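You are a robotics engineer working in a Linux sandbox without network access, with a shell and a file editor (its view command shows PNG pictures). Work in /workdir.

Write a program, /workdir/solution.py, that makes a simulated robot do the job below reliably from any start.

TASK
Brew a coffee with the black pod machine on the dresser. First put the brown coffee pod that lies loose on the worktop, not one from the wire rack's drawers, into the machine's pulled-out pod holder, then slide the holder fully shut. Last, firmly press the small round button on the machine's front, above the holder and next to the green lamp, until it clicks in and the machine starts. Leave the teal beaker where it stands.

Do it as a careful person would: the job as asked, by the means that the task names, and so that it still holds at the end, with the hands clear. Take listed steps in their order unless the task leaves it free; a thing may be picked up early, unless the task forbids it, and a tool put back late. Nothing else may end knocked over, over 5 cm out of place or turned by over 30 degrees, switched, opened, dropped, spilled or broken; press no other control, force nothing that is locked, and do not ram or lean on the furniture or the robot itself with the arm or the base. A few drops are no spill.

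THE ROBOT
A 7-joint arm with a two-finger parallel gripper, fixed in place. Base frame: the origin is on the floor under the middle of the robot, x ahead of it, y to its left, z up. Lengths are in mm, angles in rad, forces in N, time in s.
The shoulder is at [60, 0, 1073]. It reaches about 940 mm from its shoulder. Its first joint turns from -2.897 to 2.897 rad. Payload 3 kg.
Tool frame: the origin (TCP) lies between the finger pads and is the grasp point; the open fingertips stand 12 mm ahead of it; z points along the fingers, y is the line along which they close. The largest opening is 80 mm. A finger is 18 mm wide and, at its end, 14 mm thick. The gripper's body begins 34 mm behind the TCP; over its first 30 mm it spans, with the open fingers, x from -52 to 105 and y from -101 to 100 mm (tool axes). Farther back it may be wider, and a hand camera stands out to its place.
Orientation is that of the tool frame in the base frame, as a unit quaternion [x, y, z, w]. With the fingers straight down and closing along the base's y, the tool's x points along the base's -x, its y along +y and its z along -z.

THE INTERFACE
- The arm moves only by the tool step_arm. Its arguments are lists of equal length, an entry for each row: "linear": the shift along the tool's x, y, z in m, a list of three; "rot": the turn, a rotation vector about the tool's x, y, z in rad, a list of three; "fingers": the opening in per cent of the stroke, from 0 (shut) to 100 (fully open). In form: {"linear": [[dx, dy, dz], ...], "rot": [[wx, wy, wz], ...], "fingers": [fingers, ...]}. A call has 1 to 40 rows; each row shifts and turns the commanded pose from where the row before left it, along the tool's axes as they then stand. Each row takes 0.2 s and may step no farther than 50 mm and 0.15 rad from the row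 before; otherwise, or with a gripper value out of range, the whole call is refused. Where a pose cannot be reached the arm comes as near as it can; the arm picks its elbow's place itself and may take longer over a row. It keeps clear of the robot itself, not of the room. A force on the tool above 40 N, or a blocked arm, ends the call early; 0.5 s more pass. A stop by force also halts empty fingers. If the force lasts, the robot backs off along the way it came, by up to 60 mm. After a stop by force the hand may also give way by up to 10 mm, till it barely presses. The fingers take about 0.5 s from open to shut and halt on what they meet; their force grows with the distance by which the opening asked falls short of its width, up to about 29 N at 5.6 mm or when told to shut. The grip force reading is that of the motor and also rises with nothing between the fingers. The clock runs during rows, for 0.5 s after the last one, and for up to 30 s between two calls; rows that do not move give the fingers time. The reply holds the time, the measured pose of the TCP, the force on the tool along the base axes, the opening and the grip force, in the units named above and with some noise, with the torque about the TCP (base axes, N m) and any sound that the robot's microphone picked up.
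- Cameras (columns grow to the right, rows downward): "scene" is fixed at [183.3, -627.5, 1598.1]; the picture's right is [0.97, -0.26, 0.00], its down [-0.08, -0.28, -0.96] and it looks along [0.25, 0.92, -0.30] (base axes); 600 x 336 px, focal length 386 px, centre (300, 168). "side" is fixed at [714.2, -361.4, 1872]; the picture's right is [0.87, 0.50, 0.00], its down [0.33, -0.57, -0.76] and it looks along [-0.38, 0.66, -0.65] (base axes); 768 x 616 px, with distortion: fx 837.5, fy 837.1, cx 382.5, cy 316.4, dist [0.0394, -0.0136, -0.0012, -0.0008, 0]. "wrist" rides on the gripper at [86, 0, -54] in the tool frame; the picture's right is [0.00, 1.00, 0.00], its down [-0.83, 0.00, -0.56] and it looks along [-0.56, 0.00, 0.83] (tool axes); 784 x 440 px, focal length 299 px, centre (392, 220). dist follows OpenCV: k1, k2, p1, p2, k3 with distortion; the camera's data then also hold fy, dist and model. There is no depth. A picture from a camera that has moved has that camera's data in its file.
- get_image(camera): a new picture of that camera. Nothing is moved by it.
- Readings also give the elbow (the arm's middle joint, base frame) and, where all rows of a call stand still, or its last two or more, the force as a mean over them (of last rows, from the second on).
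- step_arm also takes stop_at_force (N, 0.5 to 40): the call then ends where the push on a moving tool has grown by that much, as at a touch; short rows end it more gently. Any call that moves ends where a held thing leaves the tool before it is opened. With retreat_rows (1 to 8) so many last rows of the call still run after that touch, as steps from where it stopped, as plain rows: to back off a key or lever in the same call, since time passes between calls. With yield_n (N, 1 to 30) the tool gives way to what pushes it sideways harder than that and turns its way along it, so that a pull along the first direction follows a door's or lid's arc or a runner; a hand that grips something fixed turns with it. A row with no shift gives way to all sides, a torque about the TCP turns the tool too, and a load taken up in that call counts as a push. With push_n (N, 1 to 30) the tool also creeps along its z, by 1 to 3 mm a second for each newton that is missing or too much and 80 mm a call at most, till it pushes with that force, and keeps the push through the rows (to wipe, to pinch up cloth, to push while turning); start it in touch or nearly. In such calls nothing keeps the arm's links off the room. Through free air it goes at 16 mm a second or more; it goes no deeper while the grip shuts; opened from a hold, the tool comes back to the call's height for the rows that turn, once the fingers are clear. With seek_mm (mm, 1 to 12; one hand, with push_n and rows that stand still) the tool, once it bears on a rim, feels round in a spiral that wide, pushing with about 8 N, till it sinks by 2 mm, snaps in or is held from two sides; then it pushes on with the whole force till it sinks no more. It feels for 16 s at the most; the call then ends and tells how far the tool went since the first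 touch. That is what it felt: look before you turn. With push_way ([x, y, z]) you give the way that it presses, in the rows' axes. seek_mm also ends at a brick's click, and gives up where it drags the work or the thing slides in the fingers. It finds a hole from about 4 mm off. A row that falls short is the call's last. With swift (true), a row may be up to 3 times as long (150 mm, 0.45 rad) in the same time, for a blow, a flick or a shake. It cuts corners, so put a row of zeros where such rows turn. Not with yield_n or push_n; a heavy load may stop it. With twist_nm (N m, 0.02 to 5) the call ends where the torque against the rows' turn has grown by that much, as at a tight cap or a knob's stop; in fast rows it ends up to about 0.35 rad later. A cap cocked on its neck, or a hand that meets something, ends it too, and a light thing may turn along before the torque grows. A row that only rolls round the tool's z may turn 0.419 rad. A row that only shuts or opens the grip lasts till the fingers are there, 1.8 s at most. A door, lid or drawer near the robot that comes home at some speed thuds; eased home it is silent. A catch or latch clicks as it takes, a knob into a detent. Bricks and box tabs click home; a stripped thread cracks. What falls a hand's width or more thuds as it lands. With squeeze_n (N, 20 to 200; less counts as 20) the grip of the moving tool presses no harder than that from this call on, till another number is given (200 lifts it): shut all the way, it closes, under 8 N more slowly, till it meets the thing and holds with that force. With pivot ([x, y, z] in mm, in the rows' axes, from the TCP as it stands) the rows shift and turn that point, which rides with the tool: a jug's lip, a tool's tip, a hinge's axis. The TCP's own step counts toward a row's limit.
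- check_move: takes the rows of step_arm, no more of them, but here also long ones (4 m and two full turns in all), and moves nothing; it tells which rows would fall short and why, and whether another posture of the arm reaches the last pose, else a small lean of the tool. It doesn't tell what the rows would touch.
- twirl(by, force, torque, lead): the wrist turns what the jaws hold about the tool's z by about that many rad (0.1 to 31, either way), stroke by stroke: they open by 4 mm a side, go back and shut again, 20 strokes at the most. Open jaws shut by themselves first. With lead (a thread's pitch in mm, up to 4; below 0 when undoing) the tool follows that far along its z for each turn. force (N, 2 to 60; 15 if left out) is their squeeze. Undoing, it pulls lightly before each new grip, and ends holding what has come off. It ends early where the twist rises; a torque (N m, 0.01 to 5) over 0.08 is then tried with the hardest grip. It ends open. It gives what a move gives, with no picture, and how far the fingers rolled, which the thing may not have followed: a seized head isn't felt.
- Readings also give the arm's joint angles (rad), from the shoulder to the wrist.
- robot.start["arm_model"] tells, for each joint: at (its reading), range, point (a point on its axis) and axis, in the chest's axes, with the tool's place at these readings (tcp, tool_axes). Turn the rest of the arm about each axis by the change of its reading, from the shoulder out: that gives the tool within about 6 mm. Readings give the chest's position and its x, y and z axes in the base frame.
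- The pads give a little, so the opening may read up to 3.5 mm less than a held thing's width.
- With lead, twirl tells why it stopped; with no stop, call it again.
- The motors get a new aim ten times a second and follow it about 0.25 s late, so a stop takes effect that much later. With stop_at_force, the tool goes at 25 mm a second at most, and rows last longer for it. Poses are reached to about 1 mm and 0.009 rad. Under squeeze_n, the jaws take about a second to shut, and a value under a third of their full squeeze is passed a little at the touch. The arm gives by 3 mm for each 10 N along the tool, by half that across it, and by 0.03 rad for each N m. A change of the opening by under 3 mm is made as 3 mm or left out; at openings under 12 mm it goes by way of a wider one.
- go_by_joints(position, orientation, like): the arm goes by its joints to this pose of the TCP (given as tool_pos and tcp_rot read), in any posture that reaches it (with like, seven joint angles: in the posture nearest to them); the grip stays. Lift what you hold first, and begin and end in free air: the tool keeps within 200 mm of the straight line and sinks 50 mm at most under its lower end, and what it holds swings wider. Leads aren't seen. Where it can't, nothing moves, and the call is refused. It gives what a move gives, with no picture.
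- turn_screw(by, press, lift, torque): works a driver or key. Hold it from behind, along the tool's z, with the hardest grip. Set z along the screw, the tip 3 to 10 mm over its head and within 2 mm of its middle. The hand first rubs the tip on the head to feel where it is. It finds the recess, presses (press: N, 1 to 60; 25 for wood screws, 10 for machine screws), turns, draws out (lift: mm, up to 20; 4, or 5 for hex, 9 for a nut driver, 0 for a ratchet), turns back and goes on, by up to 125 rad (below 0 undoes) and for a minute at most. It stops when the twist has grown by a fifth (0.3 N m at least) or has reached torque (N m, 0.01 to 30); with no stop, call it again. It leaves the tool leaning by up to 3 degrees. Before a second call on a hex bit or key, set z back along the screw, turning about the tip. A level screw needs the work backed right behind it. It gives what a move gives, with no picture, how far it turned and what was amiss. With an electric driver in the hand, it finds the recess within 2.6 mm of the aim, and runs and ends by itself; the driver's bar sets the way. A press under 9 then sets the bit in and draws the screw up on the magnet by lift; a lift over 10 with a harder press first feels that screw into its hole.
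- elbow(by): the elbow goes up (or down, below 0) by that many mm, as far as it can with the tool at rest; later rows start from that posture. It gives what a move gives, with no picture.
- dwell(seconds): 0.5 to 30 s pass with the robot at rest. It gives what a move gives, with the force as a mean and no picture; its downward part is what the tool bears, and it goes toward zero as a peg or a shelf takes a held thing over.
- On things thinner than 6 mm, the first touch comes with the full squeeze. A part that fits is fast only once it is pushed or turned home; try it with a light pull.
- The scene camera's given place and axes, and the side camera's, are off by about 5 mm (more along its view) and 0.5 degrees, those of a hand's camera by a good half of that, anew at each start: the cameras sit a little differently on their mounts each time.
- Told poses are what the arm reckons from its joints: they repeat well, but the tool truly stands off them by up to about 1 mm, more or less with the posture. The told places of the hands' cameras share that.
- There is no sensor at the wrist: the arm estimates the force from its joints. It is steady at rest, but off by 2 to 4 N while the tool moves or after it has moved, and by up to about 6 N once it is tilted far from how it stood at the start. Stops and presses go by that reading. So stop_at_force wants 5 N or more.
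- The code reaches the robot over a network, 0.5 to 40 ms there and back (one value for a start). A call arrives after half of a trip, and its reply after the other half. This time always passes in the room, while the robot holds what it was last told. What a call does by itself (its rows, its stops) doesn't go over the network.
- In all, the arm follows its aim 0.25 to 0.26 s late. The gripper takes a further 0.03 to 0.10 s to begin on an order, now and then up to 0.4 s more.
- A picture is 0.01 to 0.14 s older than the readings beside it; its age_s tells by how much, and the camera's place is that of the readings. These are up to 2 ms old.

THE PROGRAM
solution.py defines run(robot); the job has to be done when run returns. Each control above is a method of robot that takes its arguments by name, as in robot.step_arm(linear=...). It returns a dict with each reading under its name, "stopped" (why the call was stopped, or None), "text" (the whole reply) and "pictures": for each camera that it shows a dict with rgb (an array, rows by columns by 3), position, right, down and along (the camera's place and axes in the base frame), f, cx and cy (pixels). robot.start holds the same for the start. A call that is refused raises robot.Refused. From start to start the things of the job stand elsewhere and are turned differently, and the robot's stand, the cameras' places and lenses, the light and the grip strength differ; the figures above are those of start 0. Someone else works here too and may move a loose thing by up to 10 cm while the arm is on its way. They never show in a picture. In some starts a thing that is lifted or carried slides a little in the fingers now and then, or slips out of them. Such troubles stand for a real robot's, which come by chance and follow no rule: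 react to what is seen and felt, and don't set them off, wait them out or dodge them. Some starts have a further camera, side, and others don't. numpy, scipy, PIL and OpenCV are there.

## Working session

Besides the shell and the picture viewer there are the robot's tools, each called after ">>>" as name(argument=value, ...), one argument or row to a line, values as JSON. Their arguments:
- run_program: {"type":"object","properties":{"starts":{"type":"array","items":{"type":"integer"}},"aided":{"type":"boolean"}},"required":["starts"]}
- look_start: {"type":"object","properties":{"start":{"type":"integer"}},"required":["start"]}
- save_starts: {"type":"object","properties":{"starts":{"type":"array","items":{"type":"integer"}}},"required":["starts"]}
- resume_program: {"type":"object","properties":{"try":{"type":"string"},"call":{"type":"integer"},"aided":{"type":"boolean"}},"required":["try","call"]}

Start 0 reads:
time: 0.0
tool_pos: [334.2, 33.4, 1508.9]
tcp_rot: [-0.003, 1.0, 0.001, 0.002]
contact_force: [0.0, 0.0, 0.0]
ft_torque: [0.0, 0.0, 0.0]
width: 80.0
gripper_force: 0.0
joint angles: [0.045, -0.384, 0.038, 1.218, 0.023, 2.304, 0.091]
elbow: [18.1, 1.1, 1396.9]
chest position: [-0.1, -0.1, 1072.9]
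chest axes: [[1.0, 0.0, 0.0], [0.0, 1.0, 0.0], [0.0, 0.0, 1.0]]
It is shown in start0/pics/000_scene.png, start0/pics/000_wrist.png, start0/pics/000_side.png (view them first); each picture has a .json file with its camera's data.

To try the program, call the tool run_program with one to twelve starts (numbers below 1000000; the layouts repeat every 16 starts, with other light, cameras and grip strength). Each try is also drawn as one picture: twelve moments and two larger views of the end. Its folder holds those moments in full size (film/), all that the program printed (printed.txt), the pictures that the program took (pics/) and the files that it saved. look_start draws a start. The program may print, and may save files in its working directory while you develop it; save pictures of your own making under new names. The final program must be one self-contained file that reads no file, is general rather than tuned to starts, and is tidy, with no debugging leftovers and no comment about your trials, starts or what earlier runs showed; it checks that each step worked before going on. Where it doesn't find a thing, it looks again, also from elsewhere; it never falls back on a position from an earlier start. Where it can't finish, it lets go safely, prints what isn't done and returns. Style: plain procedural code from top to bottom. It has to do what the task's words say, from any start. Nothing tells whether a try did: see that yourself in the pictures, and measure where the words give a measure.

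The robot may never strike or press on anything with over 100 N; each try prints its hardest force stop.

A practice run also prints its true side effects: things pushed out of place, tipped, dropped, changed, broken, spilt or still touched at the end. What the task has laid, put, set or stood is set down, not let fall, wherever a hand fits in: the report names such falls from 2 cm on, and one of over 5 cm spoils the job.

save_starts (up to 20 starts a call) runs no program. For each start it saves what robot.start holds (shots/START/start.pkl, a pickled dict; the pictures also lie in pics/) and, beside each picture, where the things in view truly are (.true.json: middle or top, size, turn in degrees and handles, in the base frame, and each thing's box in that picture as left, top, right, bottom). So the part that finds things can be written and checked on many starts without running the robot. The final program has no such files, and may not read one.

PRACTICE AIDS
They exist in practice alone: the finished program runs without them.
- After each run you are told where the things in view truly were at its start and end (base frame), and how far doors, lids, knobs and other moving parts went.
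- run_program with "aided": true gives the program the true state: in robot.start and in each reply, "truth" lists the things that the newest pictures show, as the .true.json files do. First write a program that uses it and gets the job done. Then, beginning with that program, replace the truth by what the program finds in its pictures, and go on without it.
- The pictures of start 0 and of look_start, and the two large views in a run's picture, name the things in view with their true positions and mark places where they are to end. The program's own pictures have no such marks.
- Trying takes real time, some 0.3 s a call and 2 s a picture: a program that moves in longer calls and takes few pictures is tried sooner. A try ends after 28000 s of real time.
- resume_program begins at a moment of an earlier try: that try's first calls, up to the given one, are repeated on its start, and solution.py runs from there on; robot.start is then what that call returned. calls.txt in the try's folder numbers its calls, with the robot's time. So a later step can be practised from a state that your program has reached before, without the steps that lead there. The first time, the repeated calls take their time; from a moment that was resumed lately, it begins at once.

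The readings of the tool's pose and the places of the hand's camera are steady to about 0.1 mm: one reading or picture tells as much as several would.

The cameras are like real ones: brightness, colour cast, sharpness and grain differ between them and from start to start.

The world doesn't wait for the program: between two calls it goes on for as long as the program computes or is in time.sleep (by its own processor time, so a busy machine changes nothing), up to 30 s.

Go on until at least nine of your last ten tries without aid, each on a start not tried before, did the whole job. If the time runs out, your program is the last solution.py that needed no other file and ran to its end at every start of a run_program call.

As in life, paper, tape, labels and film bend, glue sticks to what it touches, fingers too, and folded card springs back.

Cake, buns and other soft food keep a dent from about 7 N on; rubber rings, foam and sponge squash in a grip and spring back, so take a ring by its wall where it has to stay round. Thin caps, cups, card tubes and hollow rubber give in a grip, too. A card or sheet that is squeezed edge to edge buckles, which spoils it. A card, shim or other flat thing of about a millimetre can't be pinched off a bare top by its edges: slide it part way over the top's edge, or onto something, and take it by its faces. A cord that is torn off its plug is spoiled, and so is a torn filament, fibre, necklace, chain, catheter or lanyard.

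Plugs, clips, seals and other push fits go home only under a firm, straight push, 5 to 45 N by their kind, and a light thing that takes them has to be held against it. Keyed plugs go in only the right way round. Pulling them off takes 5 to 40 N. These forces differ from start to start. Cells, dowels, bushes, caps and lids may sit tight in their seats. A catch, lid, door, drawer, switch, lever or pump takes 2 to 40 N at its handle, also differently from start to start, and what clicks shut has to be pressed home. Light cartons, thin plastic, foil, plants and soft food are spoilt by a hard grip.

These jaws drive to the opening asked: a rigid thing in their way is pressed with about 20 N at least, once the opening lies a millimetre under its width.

```bash
cd /workdir; ls -laR . | head -50; cat start0/pics/*.json; nproc; python3 -c "import cv2, scipy, numpy; print(cv2.__version__, scipy.__version__, numpy.__version__)"
```

```text
.:
total 16
drwxr-xr-x  4 agent agent 4096 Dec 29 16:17 .
drwxr-xr-x 22 root  root  4096 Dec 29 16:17 ..
drwxr-xr-x  2 agent agent 4096 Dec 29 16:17 pics
drwxr-xr-x  3 agent agent 4096 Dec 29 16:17 start0

./pics:
total 8
drwxr-xr-x 2 agent agent 4096 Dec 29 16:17 .
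drwxr-xr-x 4 agent agent 4096 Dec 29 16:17 ..

./start0:
total 12
drwxr-xr-x 3 agent agent 4096 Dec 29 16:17 .
drwxr-xr-x 4 agent agent 4096 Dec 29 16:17 ..
drwxr-xr-x 2 agent agent 4096 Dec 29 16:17 pics

./start0/pics:
total 1600
drwxr-xr-x 2 agent agent   4096 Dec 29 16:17 .
drwxr-xr-x 3 agent agent   4096 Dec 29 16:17 ..
-rw-r--r-- 1 agent agent    197 Jan  1  1970 000_scene.json
-rw-r--r-- 1 agent agent 338313 Jan  1  1970 000_scene.png
-rw-r--r-- 1 agent agent    275 Jan  1  1970 000_side.json
-rw-r--r-- 1 agent agent 715209 Jan  1  1970 000_side.png
-rw-r--r-- 1 agent agent    189 Jan  1  1970 000_wrist.json
-rw-r--r-- 1 agent agent 559796 Jan  1  1970 000_wrist.png
{"position": [183.3, -627.5, 1598.1], "right": [0.9655, -0.2605, 0.0], "down": [-0.0769, -0.2849, -0.9555], "along": [0.2489, 0.9225, -0.2951], "f": 386.4, "cx": 300.0, "cy": 168.0, "age_s": 0.096}{"position": [714.2, -361.4, 1872.0], "right": [0.8678, 0.497, 0.0], "down": [0.3252, -0.5679, -0.7561], "along": [-0.3758, 0.6561, -0.6544], "f": 837.5, "cx": 382.5, "cy": 316.4, "fy": 837.1, "dist": [0.0394, -0.0136, -0.0012, -0.0008, 0], "model": "radial", "age_s": 0.084}{"position": [247.5, 32.3, 1561.5], "right": [-0.0042, 1.0, 0.0035], "down": [0.825, 0.0014, 0.5651], "along": [0.5651, 0.0052, -0.825], "f": 299.0, "cx": 392.0, "cy": 220.0, "age_s": 0.02}2
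4.12.0 1.16.1 2.3.5
```

View /workdir/start0/pics/000_scene.png

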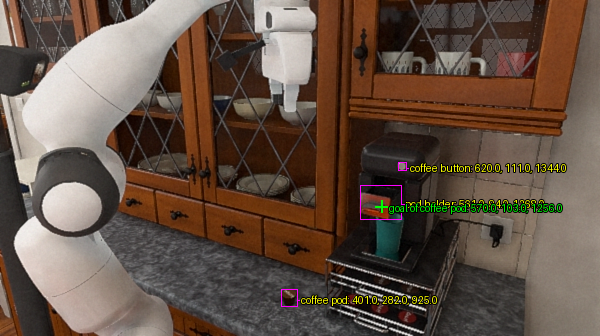

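View /workdir/start0/pics/000_wrist.png

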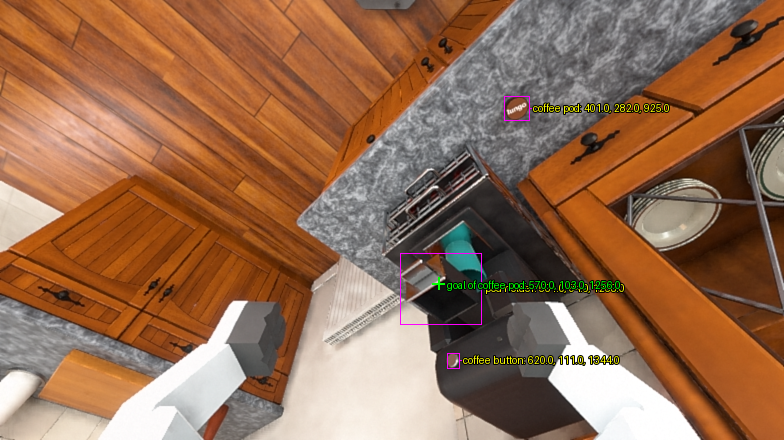

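View /workdir/start0/pics/000_side.png

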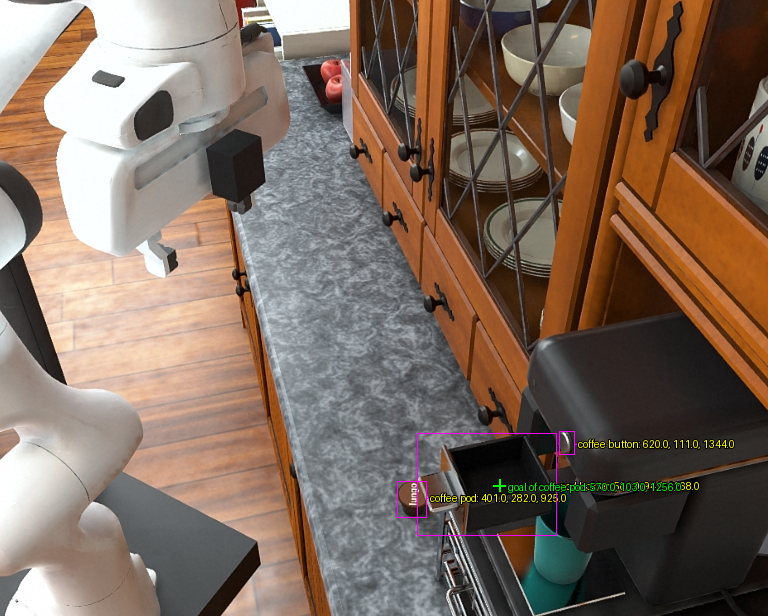

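>>> save_starts(
  starts=[0,1,2,3,4,5,6,7,8,9,10,11,12,13,14,15],
)

```text
shots/0: start.pkl, pics/000_scene.true.json, pics/000_wrist.true.json, pics/000_side.true.json
shots/1: start.pkl, pics/000_scene.true.json, pics/000_wrist.true.json, pics/000_side.true.json
shots/2: start.pkl, pics/000_scene.true.json, pics/000_wrist.true.json, pics/000_side.true.json
shots/3: start.pkl, pics/000_scene.true.json, pics/000_wrist.true.json, pics/000_side.true.json
shots/4: start.pkl, pics/000_scene.true.json, pics/000_wrist.true.json, pics/000_side.true.json
shots/5: start.pkl, pics/000_scene.true.json, pics/000_wrist.true.json, pics/000_side.true.json
shots/6: start.pkl, pics/000_scene.true.json, pics/000_wrist.true.json, pics/000_side.true.json
shots/7: start.pkl, pics/000_scene.true.json, pics/000_wrist.true.json, pics/000_side.true.json
shots/8: start.pkl, pics/000_scene.true.json, pics/000_wrist.true.json, pics/000_side.true.json
shots/9: start.pkl, pics/000_scene.true.json, pics/000_wrist.true.json, pics/000_side.true.json
shots/10: start.pkl, pics/000_scene.true.json, pics/000_wrist.true.json, pics/000_side.true.json
shots/11: start.pkl, pics/000_scene.true.json, pics/000_wrist.true.json, pics/000_side.true.json
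shots/12: start.pkl, pics/000_scene.true.json, pics/000_wrist.true.json, pics/000_side.true.json
shots/13: start.pkl, pics/000_scene.true.json, pics/000_wrist.true.json, pics/000_side.true.json
shots/14: start.pkl, pics/000_scene.true.json, pics/000_wrist.true.json, pics/000_side.true.json
shots/15: start.pkl, pics/000_scene.true.json, pics/000_wrist.true.json, pics/000_side.true.json
```

```bash
cd /workdir; ls -R shots | head -40; for f in shots/0/pics/*.true.json; do echo $f; cat $f; echo; done; python3 -c "
import pickle
d=pickle.load(open('shots/0/start.pkl','rb'))
for k,v in d.items():
    if k!='pictures': print(k,':',v)
for k,v in d['pictures'].items():
    print(k,{a:b for a,b in v.items() if a!='rgb'})
"
```

```text
shots:
0
1
10
11
12
13
14
15
2
3
4
5
6
7
8
9

shots/0:
pics
start.pkl

shots/0/pics:
000_scene.json
000_scene.png
000_scene.true.json
000_side.json
000_side.png
000_side.true.json
000_wrist.json
000_wrist.png
000_wrist.true.json

shots/1:
pics
start.pkl

shots/1/pics:
000_scene.json
000_scene.png
shots/0/pics/000_scene.true.json
{"time_s": 0.0, "things": [{"name": "coffee pod", "centre": [401.0, 282.0, 925.0], "size": [46.0, 46.0, 30.0], "yaw": 118.0, "tilt": 0, "foot_top_z": [910.0, 940.0], "box": [281, 289, 297, 306]}, {"name": "coffee machine holder", "top": [570.0, 103.0, 1256.0], "size": [66.0, 54.0], "yaw": -135.0}, {"name": "pod holder", "centre": [561.0, 94.0, 1268.0], "handles": [[528.0, 62.0, 1273.0]], "moves": "slides", "axis": [-0.71, -0.71, 0.0], "now": 85.0, "shut_open": [0.0, 85.0], "box": [360, 185, 401, 219]}, {"name": "coffee button", "centre": [620.0, 111.0, 1344.0], "handles": [[619.0, 110.0, 1344.0]], "moves": "slides", "axis": [0.71, 0.71, 0.0], "now": -0.0, "shut_open": [0.0, 3.0], "box": [398, 162, 406, 170]}]}
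shots/0/pics/000_side.true.json
{"time_s": 0.0, "things": [{"name": "coffee pod", "centre": [401.0, 282.0, 925.0], "size": [46.0, 46.0, 30.0], "yaw": 118.0, "tilt": 0, "foot_top_z": [910.0, 940.0], "box": [397, 481, 426, 517]}, {"name": "coffee machine holder", "top": [570.0, 103.0, 1256.0], "size": [66.0, 54.0], "yaw": -135.0}, {"name": "pod holder", "centre": [561.0, 94.0, 1268.0], "handles": [[528.0, 62.0, 1273.0]], "moves": "slides", "axis": [-0.71, -0.71, 0.0], "now": 85.0, "shut_open": [0.0, 85.0], "box": [417, 433, 556, 535]}, {"name": "coffee button", "centre": [620.0, 111.0, 1344.0], "handles": [[619.0, 110.0, 1344.0]], "moves": "slides", "axis": [0.71, 0.71, 0.0], "now": -0.0, "shut_open": [0.0, 3.0], "box": [559, 431, 574, 454]}]}
shots/0/pics/000_wrist.true.json
{"time_s": 0.0, "things": [{"name": "coffee pod", "centre": [401.0, 282.0, 925.0], "size": [46.0, 46.0, 30.0], "yaw": 118.0, "tilt": 0, "foot_top_z": [910.0, 940.0], "box": [504, 96, 529, 120]}, {"name": "coffee machine holder", "top": [570.0, 103.0, 1256.0], "size": [66.0, 54.0], "yaw": -135.0}, {"name": "pod holder", "centre": [561.0, 94.0, 1268.0], "handles": [[528.0, 62.0, 1273.0]], "moves": "slides", "axis": [-0.71, -0.71, 0.0], "now": 85.0, "shut_open": [0.0, 85.0], "box": [400, 253, 481, 324]}, {"name": "coffee button", "centre": [620.0, 111.0, 1344.0], "handles": [[619.0, 110.0, 1344.0]], "moves": "slides", "axis": [0.71, 0.71, 0.0], "now": -0.0, "shut_open": [0.0, 3.0], "box": [447, 353, 459, 368]}]}
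stopped : None
text : time: 0.0
tool_pos: [334.2, 33.4, 1508.9]
tcp_rot: [-0.003, 1.0, 0.001, 0.002]
contact_force: [0.0, 0.0, 0.0]
ft_torque: [0.0, 0.0, 0.0]
width: 80.0
gripper_force: 0.0
joint angles: [0.045, -0.384, 0.038, 1.218, 0.023, 2.304, 0.091]
elbow: [18.1, 1.1, 1396.9]
chest position: [-0.1, -0.1, 1072.9]
chest axes: [[1.0, 0.0, 0.0], [0.0, 1.0, 0.0], [0.0, 0.0, 1.0]]
time : 0.0
tool_pos : [334.2, 33.4, 1508.9]
tcp_rot : [-0.003, 1.0, 0.001, 0.002]
contact_force : [0.0, 0.0, 0.0]
ft_torque : [0.0, 0.0, 0.0]
width : 80.0
gripper_force : 0.0
joint angles : [0.045, -0.384, 0.038, 1.218, 0.023, 2.304, 0.091]
elbow : [18.1, 1.1, 1396.9]
chest position : [-0.1, -0.1, 1072.9]
chest axes : [[1.0, 0.0, 0.0], [0.0, 1.0, 0.0], [0.0, 0.0, 1.0]]
arm_model : {'at': [0.04538, -0.38397, 0.03857, 1.21876, 0.02234, 2.30349, 0.09111], 'range': [[-2.86234, 2.86234], [-1.72788, 1.72788], [-2.86234, 2.86234], [0.10472, 3.03687], [-2.86234, 2.86234], [-0.57596, 3.12414], [-3.64774, 2.07694]], 'point': [[60.0, 0.0, 0.0], [60.0, 0.0, 0.0], [-58.2, -5.4, 293.0], [18.0, 1.3, 323.9], [246.2, 24.4, 642.7], [246.2, 24.4, 642.7], [334.0, 33.1, 536.0]], 'axis': [[0.0, 0.0, 1.0], [-0.0453, 0.999, 0.0], [-0.3742, -0.017, 0.9272], [-0.081, 0.9966, -0.0144], [0.7381, 0.0697, 0.671], [-0.0959, 0.9954, 0.0021], [0.0027, 0.0024, -1.0]], 'slides': [False, False, False, False, False, False, False], 'tcp': [334.3, 33.4, 436.0], 'tool_axes': [[-1.0, -0.005, -0.0027], [-0.005, 1.0, 0.0023], [0.0027, 0.0024, -1.0]]}
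scene {'position': array([ 183.3, -627.5, 1598.1]), 'right': array([ 0.9655, -0.2605,  0.    ]), 'down': array([-0.0769, -0.2849, -0.9555]), 'along': array([ 0.2489,  0.9225, -0.2951]), 'f': 386.4, 'cx': 300.0, 'cy': 168.0, 'age_s': 0.096}
wrist {'position': array([ 247.5,   32.3, 1561.5]), 'right': array([-0.0042,  1.    ,  0.0035]), 'down': array([0.825 , 0.0014, 0.5651]), 'along': array([ 0.5651,  0.0052, -0.825 ]), 'f': 299.0, 'cx': 392.0, 'cy': 220.0, 'age_s': 0.02}
side {'position': array([ 714.2, -361.4, 1872. ]), 'right': array([0.8678, 0.497 , 0.    ]), 'down': array([ 0.3252, -0.5679, -0.7561]), 'along': array([-0.3758,  0.6561, -0.6544]), 'f': 837.5, 'cx': 382.5, 'cy': 316.4, 'fy': 837.1, 'dist': array([ 0.0394, -0.0136, -0.0012, -0.0008,  0.    ]), 'model': 'radial', 'age_s': 0.084}
```

```bash
cd /workdir; python3 -c "
import pickle,json,glob,numpy as np
np.set_printoptions(precision=3,suppress=True,linewidth=200)
for s in range(16):
    d=pickle.load(open(f'shots/{s}/start.pkl','rb'))
    T={}
    for f in glob.glob(f'shots/{s}/pics/*.true.json'):
        for t in json.load(open(f))['things']: T[t['name']]=t
    print(s,d['tool_pos'],d['tcp_rot'],d['chest position'],[(k,v['rgb'].shape,v['f'],v['position']) for k,v in d['pictures'].items()])
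    for n,t in T.items(): print('    ',{k:v for k,v in t.items() if k not in('box','moves','shut_open')})
"
python3 -c "
from PIL import Image
for cam in ['scene','wrist','side']:
    ims=[Image.open(f'/workdir/shots/{s}/pics/000_{cam}.png').convert('RGB') for s in range(16)]
    W,H=(500,280) if cam!='side' else (480,385)
    M=Image.new('RGB',(W*4,H*4))
    for i,im in enumerate(ims): M.paste(im.resize((W,H)),((i%4)*W,(i//4)*H))
    M.save(f'/workdir/m_{cam}.png')
"
```

```text
0 [334.2, 33.4, 1508.9] [-0.003, 1.0, 0.001, 0.002] [-0.1, -0.1, 1072.9] [('scene', (336, 600, 3), 386.4, array([ 183.3, -627.5, 1598.1])), ('wrist', (440, 784, 3), 299.0, array([ 247.5,   32.3, 1561.5])), ('side', (616, 768, 3), 837.5, array([ 714.2, -361.4, 1872. ]))]
     {'name': 'coffee pod', 'centre': [401.0, 282.0, 925.0], 'size': [46.0, 46.0, 30.0], 'yaw': 118.0, 'tilt': 0, 'foot_top_z': [910.0, 940.0]}
     {'name': 'coffee machine holder', 'top': [570.0, 103.0, 1256.0], 'size': [66.0, 54.0], 'yaw': -135.0}
     {'name': 'pod holder', 'centre': [561.0, 94.0, 1268.0], 'handles': [[528.0, 62.0, 1273.0]], 'axis': [-0.71, -0.71, 0.0], 'now': 85.0}
     {'name': 'coffee button', 'centre': [620.0, 111.0, 1344.0], 'handles': [[619.0, 110.0, 1344.0]], 'axis': [0.71, 0.71, 0.0], 'now': -0.0}
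1 [335.5, -6.4, 1487.3] [0.0, 1.0, -0.001, 0.0] [-0.1, -0.0, 1073.1] [('scene', (336, 600, 3), 437.4, array([ 306.9, -618. , 1597.5])), ('wrist', (440, 784, 3), 299.0, array([ 250. ,   -6.3, 1540.6])), ('side', (616, 768, 3), 719.9, array([ 764.1,  922. , 2267.2]))]
     {'name': 'coffee pod', 'centre': [617.0, 444.0, 925.0], 'size': [46.0, 46.0, 30.0], 'yaw': -134.0, 'tilt': 0, 'foot_top_z': [910.0, 940.0]}
     {'name': 'coffee machine holder', 'top': [676.0, -30.0, 1256.0], 'size': [66.0, 54.0], 'yaw': 180.0}
     {'name': 'pod holder', 'centre': [664.0, -30.0, 1268.0], 'handles': [[617.0, -30.0, 1273.0]], 'axis': [-1.0, 0.0, 0.0], 'now': 85.0}
     {'name': 'coffee button', 'centre': [717.0, -60.0, 1344.0], 'handles': [[715.0, -60.0, 1344.0]], 'axis': [1.0, 0.0, 0.0], 'now': -0.0}
2 [265.7, 205.9, 1487.5] [0.001, 1.0, 0.002, 0.0] [0.0, -0.0, 1072.9] [('scene', (336, 600, 3), 461.6, array([-895.8,  699.4, 1559.1])), ('wrist', (440, 784, 3), 299.0, array([ 179.6,  206.3, 1540.3])), ('side', (616, 768, 3), 837.5, array([ 295.6, -241.7, 1891. ]))]
     {'name': 'coffee pod', 'centre': [318.0, 722.0, 925.0], 'size': [46.0, 46.0, 30.0], 'yaw': 69.0, 'tilt': 0, 'foot_top_z': [910.0, 940.0]}
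     {'name': 'coffee machine holder', 'top': [426.0, 320.0, 1256.0], 'size': [66.0, 54.0], 'yaw': 180.0}
     {'name': 'pod holder', 'centre': [414.0, 320.0, 1268.0], 'handles': [[367.0, 320.0, 1273.0]], 'axis': [-1.0, 0.0, 0.0], 'now': 85.0}
     {'name': 'coffee button', 'centre': [468.0, 290.0, 1344.0], 'handles': [[465.0, 290.0, 1344.0]], 'axis': [1.0, 0.0, 0.0], 'now': -0.0}
     {'name': 'mug', 'centre': [676.0, 360.0, 1536.0], 'size': [117.0, 78.0, 95.0], 'yaw': -84.0, 'tilt': 0, 'foot_top_z': [1488.0, 1583.0], 'handles': [[681.0, 309.0, 1542.0]]}
     {'name': 'pod coffee machine', 'centre': [620.0, 320.0, 1235.0], 'size': [150.0, 350.0, 290.0], 'yaw': -90.0, 'tilt': 0, 'foot_top_z': [1090.0, 1380.0]}
     {'name': 'espresso beaker', 'centre': [510.0, 320.0, 1154.0], 'size': [66.0, 63.0, 85.0], 'yaw': 180.0, 'tilt': 0, 'foot_top_z': [1111.0, 1196.0]}
3 [321.3, 96.3, 1513.6] [0.0, 1.0, 0.0, 0.0] [0.0, -0.1, 1072.9] [('scene', (336, 600, 3), 389.3, array([ 262.5, -618.1, 1550.8])), ('wrist', (440, 784, 3), 299.0, array([ 235.1,   96.1, 1567. ])), ('side', (616, 768, 3), 782.3, array([ 713.1, 1059.5, 2058.9]))]
     {'name': 'coffee pod', 'centre': [652.0, 304.0, 925.0], 'size': [46.0, 46.0, 30.0], 'yaw': -119.0, 'tilt': 0, 'foot_top_z': [910.0, 940.0]}
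     {'name': 'coffee machine holder', 'top': [726.0, 20.0, 1256.0], 'size': [66.0, 54.0], 'yaw': 180.0}
     {'name': 'pod holder', 'centre': [714.0, 20.0, 1268.0], 'handles': [[667.0, 20.0, 1273.0]], 'axis': [-1.0, 0.0, 0.0], 'now': 85.0}
     {'name': 'coffee button', 'centre': [767.0, -10.0, 1344.0], 'handles': [[765.0, -10.0, 1344.0]], 'axis': [1.0, 0.0, 0.0], 'now': -0.0}
4 [335.0, -20.1, 1487.3] [0.0, 1.0, 0.0, 0.0] [0.0, -0.2, 1073.0] [('scene', (336, 600, 3), 408.8, array([ 224. , -605.8, 1613.6])), ('wrist', (440, 784, 3), 299.0, array([ 249.2,  -19.8, 1540.4])), ('side', (616, 768, 3), 837.5, array([ 975.1, -236.4, 1841.5]))]
     {'name': 'coffee pod', 'centre': [419.0, 368.0, 925.0], 'size': [46.0, 46.0, 30.0], 'yaw': 162.0, 'tilt': 0, 'foot_top_z': [910.0, 940.0]}
     {'name': 'coffee machine holder', 'top': [711.0, 174.0, 1256.0], 'size': [66.0, 54.0], 'yaw': -135.0}
     {'name': 'pod holder', 'centre': [703.0, 165.0, 1268.0], 'handles': [[670.0, 132.0, 1273.0]], 'axis': [-0.71, -0.71, 0.0], 'now': 85.0}
     {'name': 'coffee button', 'centre': [762.0, 182.0, 1344.0], 'handles': [[760.0, 180.0, 1344.0]], 'axis': [0.71, 0.71, 0.0], 'now': -0.0}
5 [326.6, 76.5, 1487.3] [0.0, 1.0, 0.0, 0.0] [-0.2, 0.2, 1072.9] [('scene', (336, 600, 3), 371.8, array([ 135. ,  886.5, 1412.5])), ('wrist', (440, 784, 3), 299.0, array([ 241. ,   76.7, 1540.4])), ('side', (616, 768, 3), 837.5, array([ 813.2, 1496. , 2112.7]))]
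     {'name': 'coffee pod', 'centre': [831.0, 216.0, 925.0], 'size': [46.0, 46.0, 30.0], 'yaw': -130.0, 'tilt': 0, 'foot_top_z': [910.0, 940.0]}
     {'name': 'coffee machine holder', 'top': [528.0, -146.0, 1256.0], 'size': [66.0, 54.0], 'yaw': 135.0}
     {'name': 'pod holder', 'centre': [519.0, -137.0, 1268.0], 'handles': [[486.0, -104.0, 1273.0]], 'axis': [-0.71, 0.71, 0.0], 'now': 85.0}
     {'name': 'coffee button', 'centre': [536.0, -196.0, 1344.0], 'handles': [[534.0, -194.0, 1344.0]], 'axis': [0.71, -0.71, 0.0], 'now': -0.0}
6 [254.1, 220.0, 1487.3] [0.0, 1.0, 0.0, 0.0] [0.0, -0.1, 1073.0] [('scene', (336, 600, 3), 395.0, array([-198. , -557.2, 1476.7])), ('wrist', (440, 784, 3), 299.0, array([ 168.7,  219.9, 1540.1])), ('side', (616, 768, 3), 525.7, array([ 921.7,  399.2, 1930.6]))]
     {'name': 'coffee pod', 'centre': [640.0, 179.0, 925.0], 'size': [46.0, 46.0, 30.0], 'yaw': 30.0, 'tilt': 0, 'foot_top_z': [910.0, 940.0]}
     {'name': 'coffee machine holder', 'top': [457.0, -75.0, 1256.0], 'size': [66.0, 54.0], 'yaw': 135.0}
     {'name': 'pod holder', 'centre': [448.0, -66.0, 1268.0], 'handles': [[415.0, -33.0, 1273.0]], 'axis': [-0.71, 0.71, 0.0], 'now': 85.0}
     {'name': 'coffee button', 'centre': [465.0, -125.0, 1344.0], 'handles': [[463.0, -124.0, 1344.0]], 'axis': [0.71, -0.71, 0.0], 'now': -0.0}
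7 [301.0, -148.9, 1487.2] [0.0, 1.0, 0.0, 0.0] [0.1, -0.1, 1073.0] [('scene', (336, 600, 3), 417.9, array([-149.2, -579.5, 1595.1])), ('wrist', (440, 784, 3), 299.0, array([ 214.5, -148.2, 1540.3])), ('side', (616, 768, 3), 837.5, array([ -139.5, -1308.2,  2129.6]))]
     {'name': 'coffee pod', 'centre': [658.0, 83.0, 925.0], 'size': [46.0, 46.0, 30.0], 'yaw': 46.0, 'tilt': 0, 'foot_top_z': [910.0, 940.0]}
     {'name': 'coffee machine holder', 'top': [626.0, -280.0, 1256.0], 'size': [66.0, 54.0], 'yaw': 180.0}
     {'name': 'pod holder', 'centre': [614.0, -280.0, 1268.0], 'handles': [[567.0, -280.0, 1273.0]], 'axis': [-1.0, 0.0, 0.0], 'now': 85.0}
     {'name': 'coffee button', 'centre': [667.0, -310.0, 1344.0], 'handles': [[665.0, -310.0, 1344.0]], 'axis': [1.0, 0.0, 0.0], 'now': -0.0}
8 [330.7, 57.7, 1487.3] [0.001, 1.0, 0.0, 0.0] [0.0, 0.0, 1073.0] [('scene', (336, 600, 3), 461.6, array([ 857.6, -211.9, 1592.8])), ('wrist', (440, 784, 3), 299.0, array([ 245.3,   58.3, 1540.2])), ('side', (616, 768, 3), 757.5, array([-794.8,  788.7, 1967.4]))]
     {'name': 'coffee pod', 'centre': [142.0, 763.0, 925.0], 'size': [46.0, 46.0, 30.0], 'yaw': 166.0, 'tilt': 0, 'foot_top_z': [910.0, 940.0]}
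     {'name': 'coffee machine holder', 'top': [499.0, 457.0, 1256.0], 'size': [66.0, 54.0], 'yaw': -135.0}
     {'name': 'pod holder', 'centre': [490.0, 448.0, 1268.0], 'handles': [[457.0, 415.0, 1273.0]], 'axis': [-0.71, -0.71, 0.0], 'now': 85.0}
     {'name': 'coffee button', 'centre': [550.0, 465.0, 1344.0], 'handles': [[548.0, 463.0, 1344.0]], 'axis': [0.71, 0.71, 0.0], 'now': -0.0}
9 [263.4, -208.5, 1487.3] [0.0, 1.0, 0.0, 0.0] [0.1, -0.0, 1072.9] [('scene', (336, 600, 3), 316.0, array([1075.1,  429.4, 1451.1])), ('wrist', (440, 784, 3), 299.0, array([ 177.5, -207.9, 1540.7])), ('side', (616, 768, 3), 837.5, array([ 675.4,  496.5, 2260.8]))]
     {'name': 'coffee pod', 'centre': [781.0, -238.0, 925.0], 'size': [46.0, 46.0, 30.0], 'yaw': 70.0, 'tilt': 0, 'foot_top_z': [910.0, 940.0]}
     {'name': 'coffee machine holder', 'top': [527.0, -499.0, 1256.0], 'size': [66.0, 54.0], 'yaw': 135.0}
     {'name': 'pod holder', 'centre': [519.0, -490.0, 1268.0], 'handles': [[486.0, -457.0, 1273.0]], 'axis': [-0.71, 0.71, 0.0], 'now': 85.0}
     {'name': 'coffee button', 'centre': [536.0, -550.0, 1344.0], 'handles': [[534.0, -548.0, 1344.0]], 'axis': [0.71, -0.71, 0.0], 'now': -0.0}
10 [290.3, 168.7, 1487.2] [0.0, 1.0, 0.001, 0.0] [-0.0, -0.1, 1073.2] [('scene', (336, 600, 3), 340.7, array([ 318.2,  975.6, 1477.1])), ('wrist', (440, 784, 3), 299.0, array([ 203.5,  168.6, 1540.6])), ('side', (616, 768, 3), 837.5, array([ 515. , -501.8, 1928.6]))]
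     {'name': 'coffee pod', 'centre': [739.0, 284.0, 925.0], 'size': [46.0, 46.0, 30.0], 'yaw': 151.0, 'tilt': 0, 'foot_top_z': [910.0, 940.0]}
     {'name': 'coffee machine holder', 'top': [726.0, -30.0, 1256.0], 'size': [66.0, 54.0], 'yaw': 180.0}
     {'name': 'pod holder', 'centre': [714.0, -30.0, 1268.0], 'handles': [[667.0, -30.0, 1273.0]], 'axis': [-1.0, 0.0, 0.0], 'now': 85.0}
     {'name': 'coffee button', 'centre': [767.0, -60.0, 1344.0], 'handles': [[765.0, -60.0, 1344.0]], 'axis': [1.0, 0.0, 0.0], 'now': -0.0}
11 [300.1, 151.0, 1508.6] [0.0, 1.0, -0.001, -0.001] [0.0, -0.0, 1072.8] [('scene', (336, 600, 3), 461.6, array([ 715.1, -822.3, 1590.4])), ('wrist', (440, 784, 3), 299.0, array([ 214. ,  150.6, 1562. ])), ('side', (616, 768, 3), 837.5, array([1051.2, -292. , 2062.7]))]
     {'name': 'coffee pod', 'centre': [158.0, 506.0, 925.0], 'size': [46.0, 46.0, 30.0], 'yaw': -166.0, 'tilt': 0, 'foot_top_z': [910.0, 940.0]}
     {'name': 'coffee machine holder', 'top': [570.0, 245.0, 1256.0], 'size': [66.0, 54.0], 'yaw': -135.0}
     {'name': 'pod holder', 'centre': [561.0, 236.0, 1268.0], 'handles': [[528.0, 203.0, 1273.0]], 'axis': [-0.71, -0.71, 0.0], 'now': 85.0}
     {'name': 'coffee button', 'centre': [620.0, 253.0, 1344.0], 'handles': [[619.0, 251.0, 1344.0]], 'axis': [0.71, 0.71, 0.0], 'now': -0.0}
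12 [229.5, 245.3, 1487.2] [-0.001, 1.0, 0.0, 0.0] [-0.1, -0.0, 1073.0] [('scene', (336, 600, 3), 461.6, array([ 459.7, -582.8, 1742.2])), ('wrist', (440, 784, 3), 299.0, array([ 143.8,  245.3, 1540.1])), ('side', (616, 768, 3), 837.5, array([ 534.6,   94.8, 1986.7]))]
     {'name': 'coffee pod', 'centre': [109.0, 791.0, 925.0], 'size': [46.0, 46.0, 30.0], 'yaw': -18.0, 'tilt': 0, 'foot_top_z': [910.0, 940.0]}
     {'name': 'coffee machine holder', 'top': [499.0, 528.0, 1256.0], 'size': [66.0, 54.0], 'yaw': -135.0}
     {'name': 'pod holder', 'centre': [490.0, 519.0, 1268.0], 'handles': [[457.0, 486.0, 1273.0]], 'axis': [-0.71, -0.71, 0.0], 'now': 85.0}
     {'name': 'coffee button', 'centre': [550.0, 536.0, 1344.0], 'handles': [[548.0, 534.0, 1344.0]], 'axis': [0.71, 0.71, 0.0], 'now': -0.0}
13 [257.7, 215.3, 1487.2] [0.0, 1.0, 0.0, 0.0] [-0.0, -0.1, 1072.9] [('scene', (336, 600, 3), 389.2, array([ -88.8,  780.6, 1624.5])), ('wrist', (440, 784, 3), 299.0, array([ 171.7,  215.8, 1540.2])), ('side', (616, 768, 3), 511.2, array([ 882.2,  545.8, 2016.4]))]
     {'name': 'coffee pod', 'centre': [765.0, 288.0, 925.0], 'size': [46.0, 46.0, 30.0], 'yaw': -28.0, 'tilt': 0, 'foot_top_z': [910.0, 940.0]}
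     {'name': 'coffee machine holder', 'top': [528.0, -75.0, 1256.0], 'size': [66.0, 54.0], 'yaw': 135.0}
     {'name': 'pod holder', 'centre': [519.0, -66.0, 1268.0], 'handles': [[486.0, -33.0, 1273.0]], 'axis': [-0.71, 0.71, 0.0], 'now': 85.0}
     {'name': 'coffee button', 'centre': [536.0, -125.0, 1344.0], 'handles': [[534.0, -124.0, 1344.0]], 'axis': [0.71, -0.71, 0.0], 'now': -0.0}
14 [-12.3, -336.0, 1514.0] [0.0, 1.0, 0.001, 0.0] [0.2, -0.1, 1073.0] [('scene', (336, 600, 3), 389.6, array([ 481.4,  548. , 1484.4])), ('wrist', (440, 784, 3), 299.0, array([ -97.8, -336.2, 1566.8])), ('side', (616, 768, 3), 514.1, array([ 960.3, -482.9, 1998.5]))]
     {'name': 'coffee pod', 'centre': [673.0, -486.0, 925.0], 'size': [46.0, 46.0, 30.0], 'yaw': 102.0, 'tilt': 0, 'foot_top_z': [910.0, 940.0]}
     {'name': 'coffee machine holder', 'top': [370.0, -476.0, 1256.0], 'size': [66.0, 54.0], 'yaw': 90.0}
     {'name': 'pod holder', 'centre': [370.0, -464.0, 1268.0], 'handles': [[370.0, -417.0, 1273.0]], 'axis': [0.0, 1.0, 0.0], 'now': 85.0}
     {'name': 'coffee button', 'centre': [340.0, -517.0, 1344.0], 'handles': [[340.0, -515.0, 1344.0]], 'axis': [0.0, -1.0, 0.0], 'now': -0.0}
     {'name': 'mug', 'centre': [135.0, -725.0, 1536.0], 'size': [117.0, 78.0, 95.0], 'yaw': -176.0, 'tilt': 0, 'foot_top_z': [1488.0, 1583.0], 'handles': [[83.0, -728.0, 1542.0]]}
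15 [313.8, 119.5, 1487.4] [0.001, 1.0, 0.0, 0.001] [-0.2, 0.0, 1073.0] [('scene', (336, 600, 3), 404.3, array([ 107.2, -617.6, 1527.5])), ('wrist', (440, 784, 3), 299.0, array([ 228.2,  119.2, 1540. ])), ('side', (616, 768, 3), 605.1, array([ 672.7,  610.4, 1989.7]))]
     {'name': 'coffee pod', 'centre': [721.0, 254.0, 925.0], 'size': [46.0, 46.0, 30.0], 'yaw': -39.0, 'tilt': 0, 'foot_top_z': [910.0, 940.0]}
     {'name': 'coffee machine holder', 'top': [726.0, -30.0, 1256.0], 'size': [66.0, 54.0], 'yaw': 180.0}
     {'name': 'pod holder', 'centre': [714.0, -30.0, 1268.0], 'handles': [[667.0, -30.0, 1273.0]], 'axis': [-1.0, 0.0, 0.0], 'now': 85.0}
     {'name': 'coffee button', 'centre': [767.0, -60.0, 1344.0], 'handles': [[765.0, -60.0, 1344.0]], 'axis': [1.0, 0.0, 0.0], 'now': -0.0}
```

View /workdir/m_wrist.png

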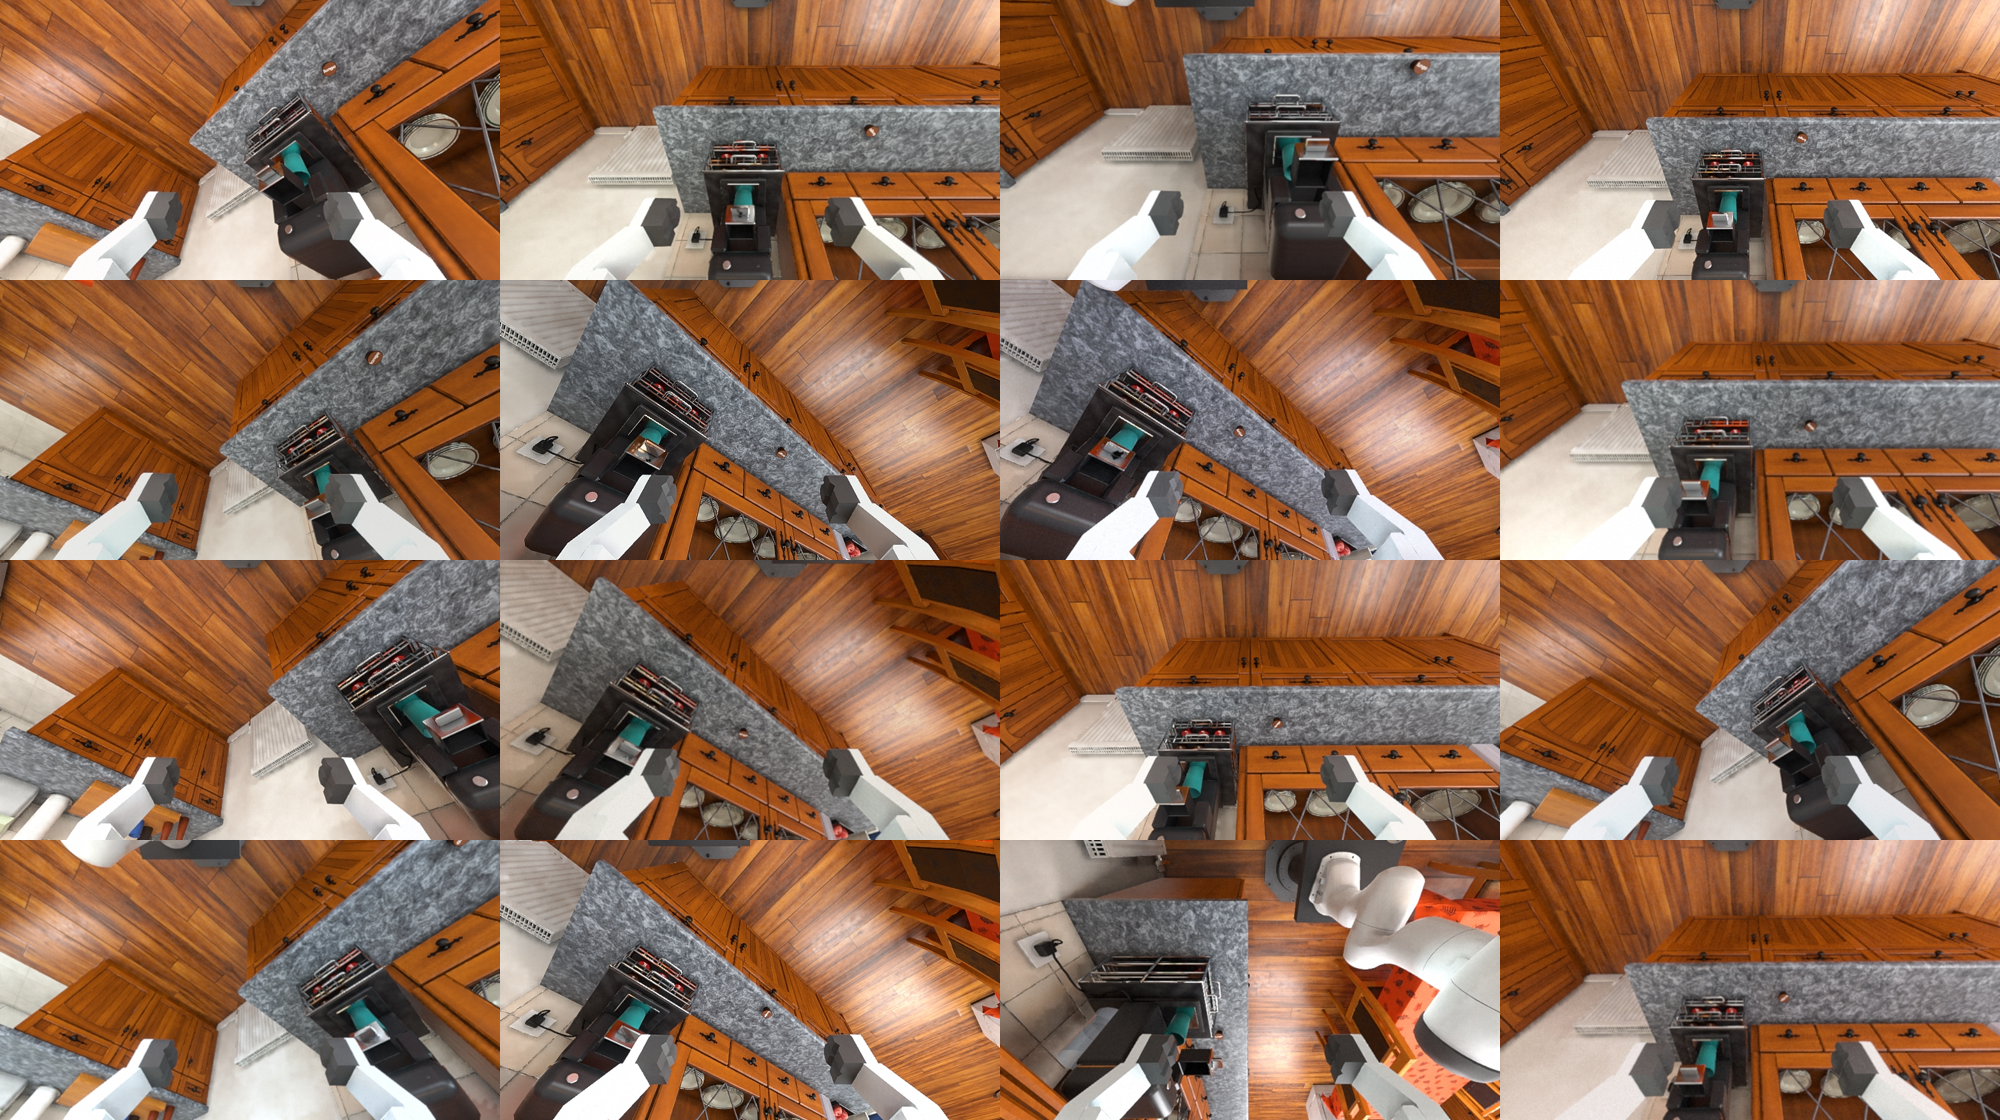

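View /workdir/m_scene.png

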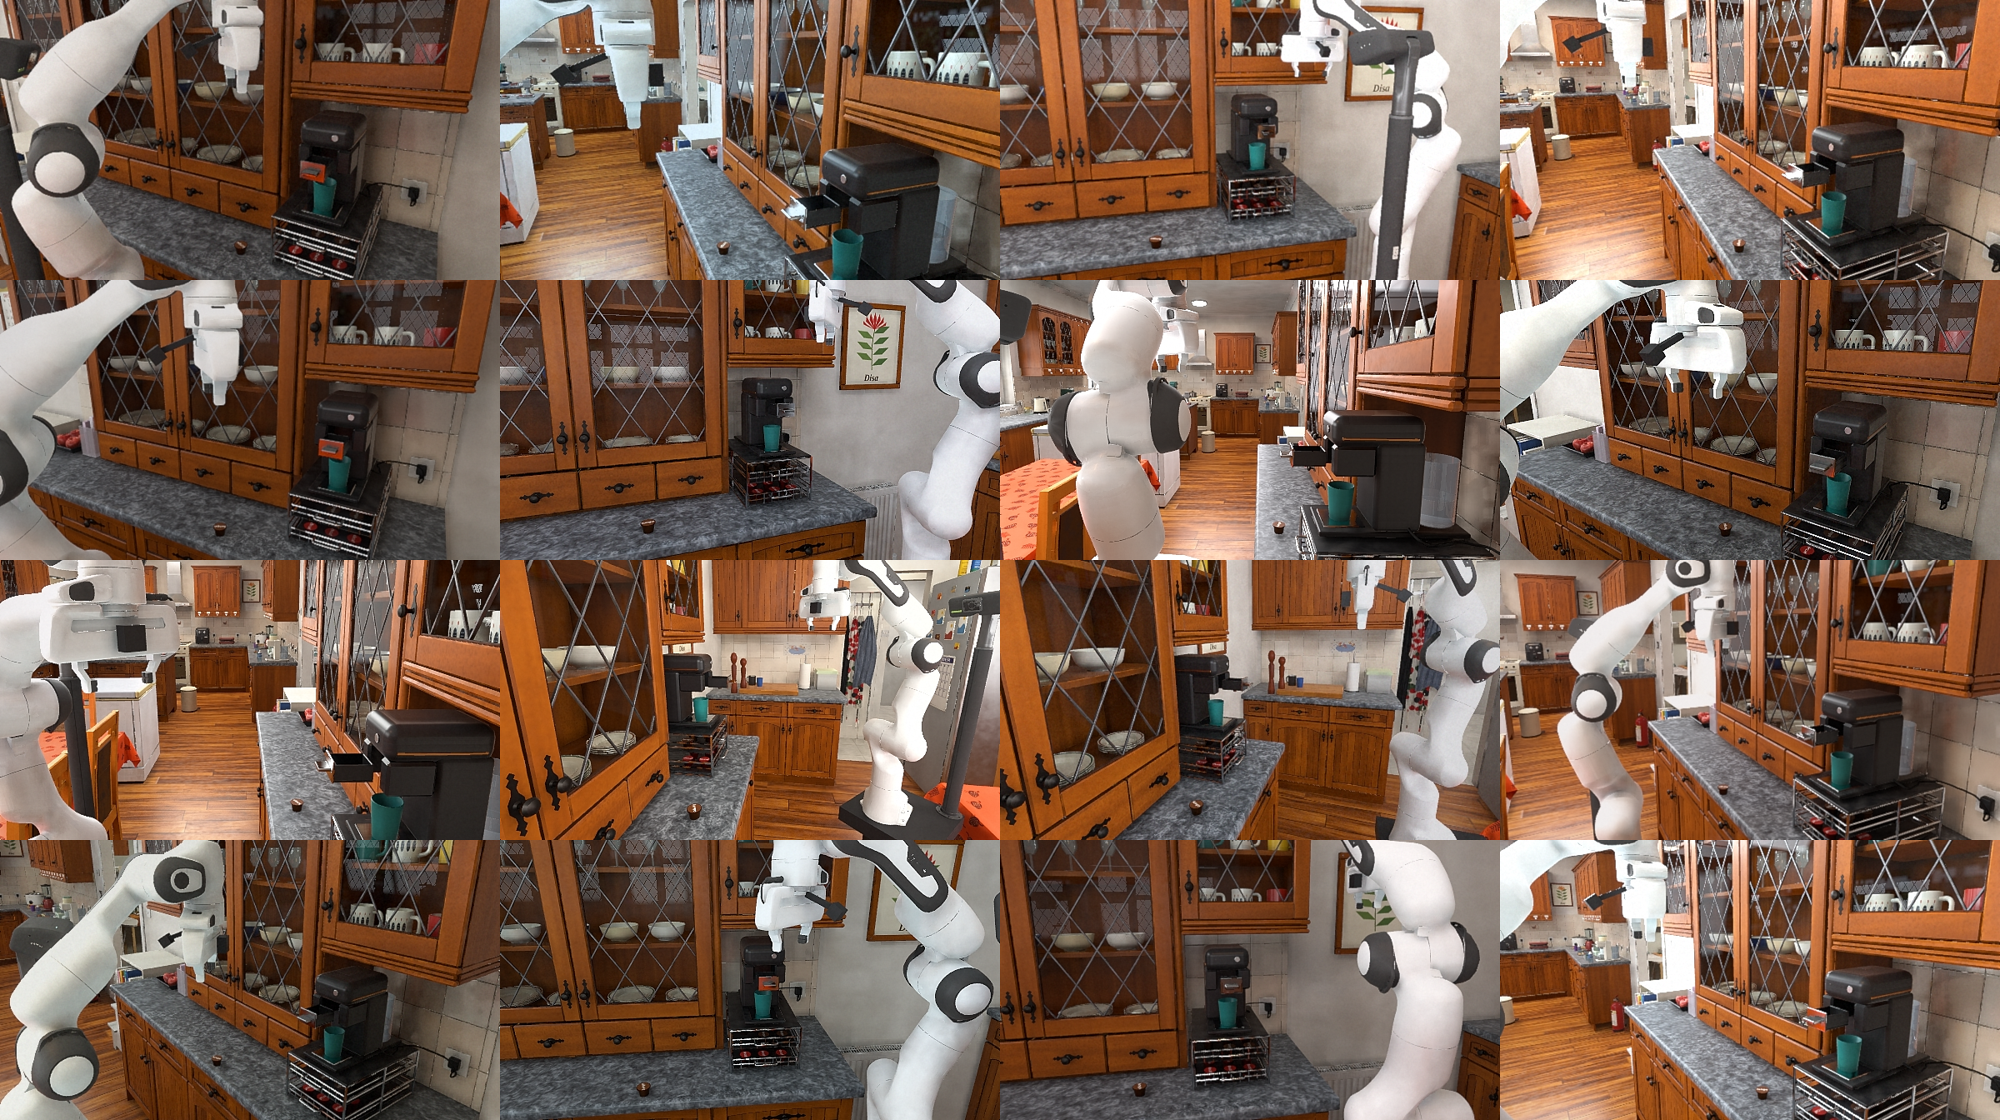

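```bash
cd /workdir; python3 -c "
from PIL import Image
import json
def crops(name,cam,pad,S,starts,out):
    M=Image.new('RGB',(S*4,S*((len(starts)+3)//4)))
    for i,s in enumerate(starts):
        im=Image.open(f'shots/{s}/pics/000_{cam}.png').convert('RGB')
        T={t['name']:t for t in json.load(open(f'shots/{s}/pics/000_{cam}.true.json'))['things']}
        if name not in T: continue
        l,t,r,b=T[name]['box']; c=((l+r)/2,(t+b)/2); h=max(r-l,b-t)*pad
        M.paste(im.crop((int(c[0]-h),int(c[1]-h),int(c[0]+h),int(c[1]+h))).resize((S,S),Image.BICUBIC),((i%4)*S,(i//4)*S))
    M.save(out)
crops('pod holder','side',1.3,450,[0,2,4,8,10,12,13,15],'c1.png')
crops('coffee pod','scene',1.0,250,range(16),'c2.png')
"
```

```text
(no output)
```

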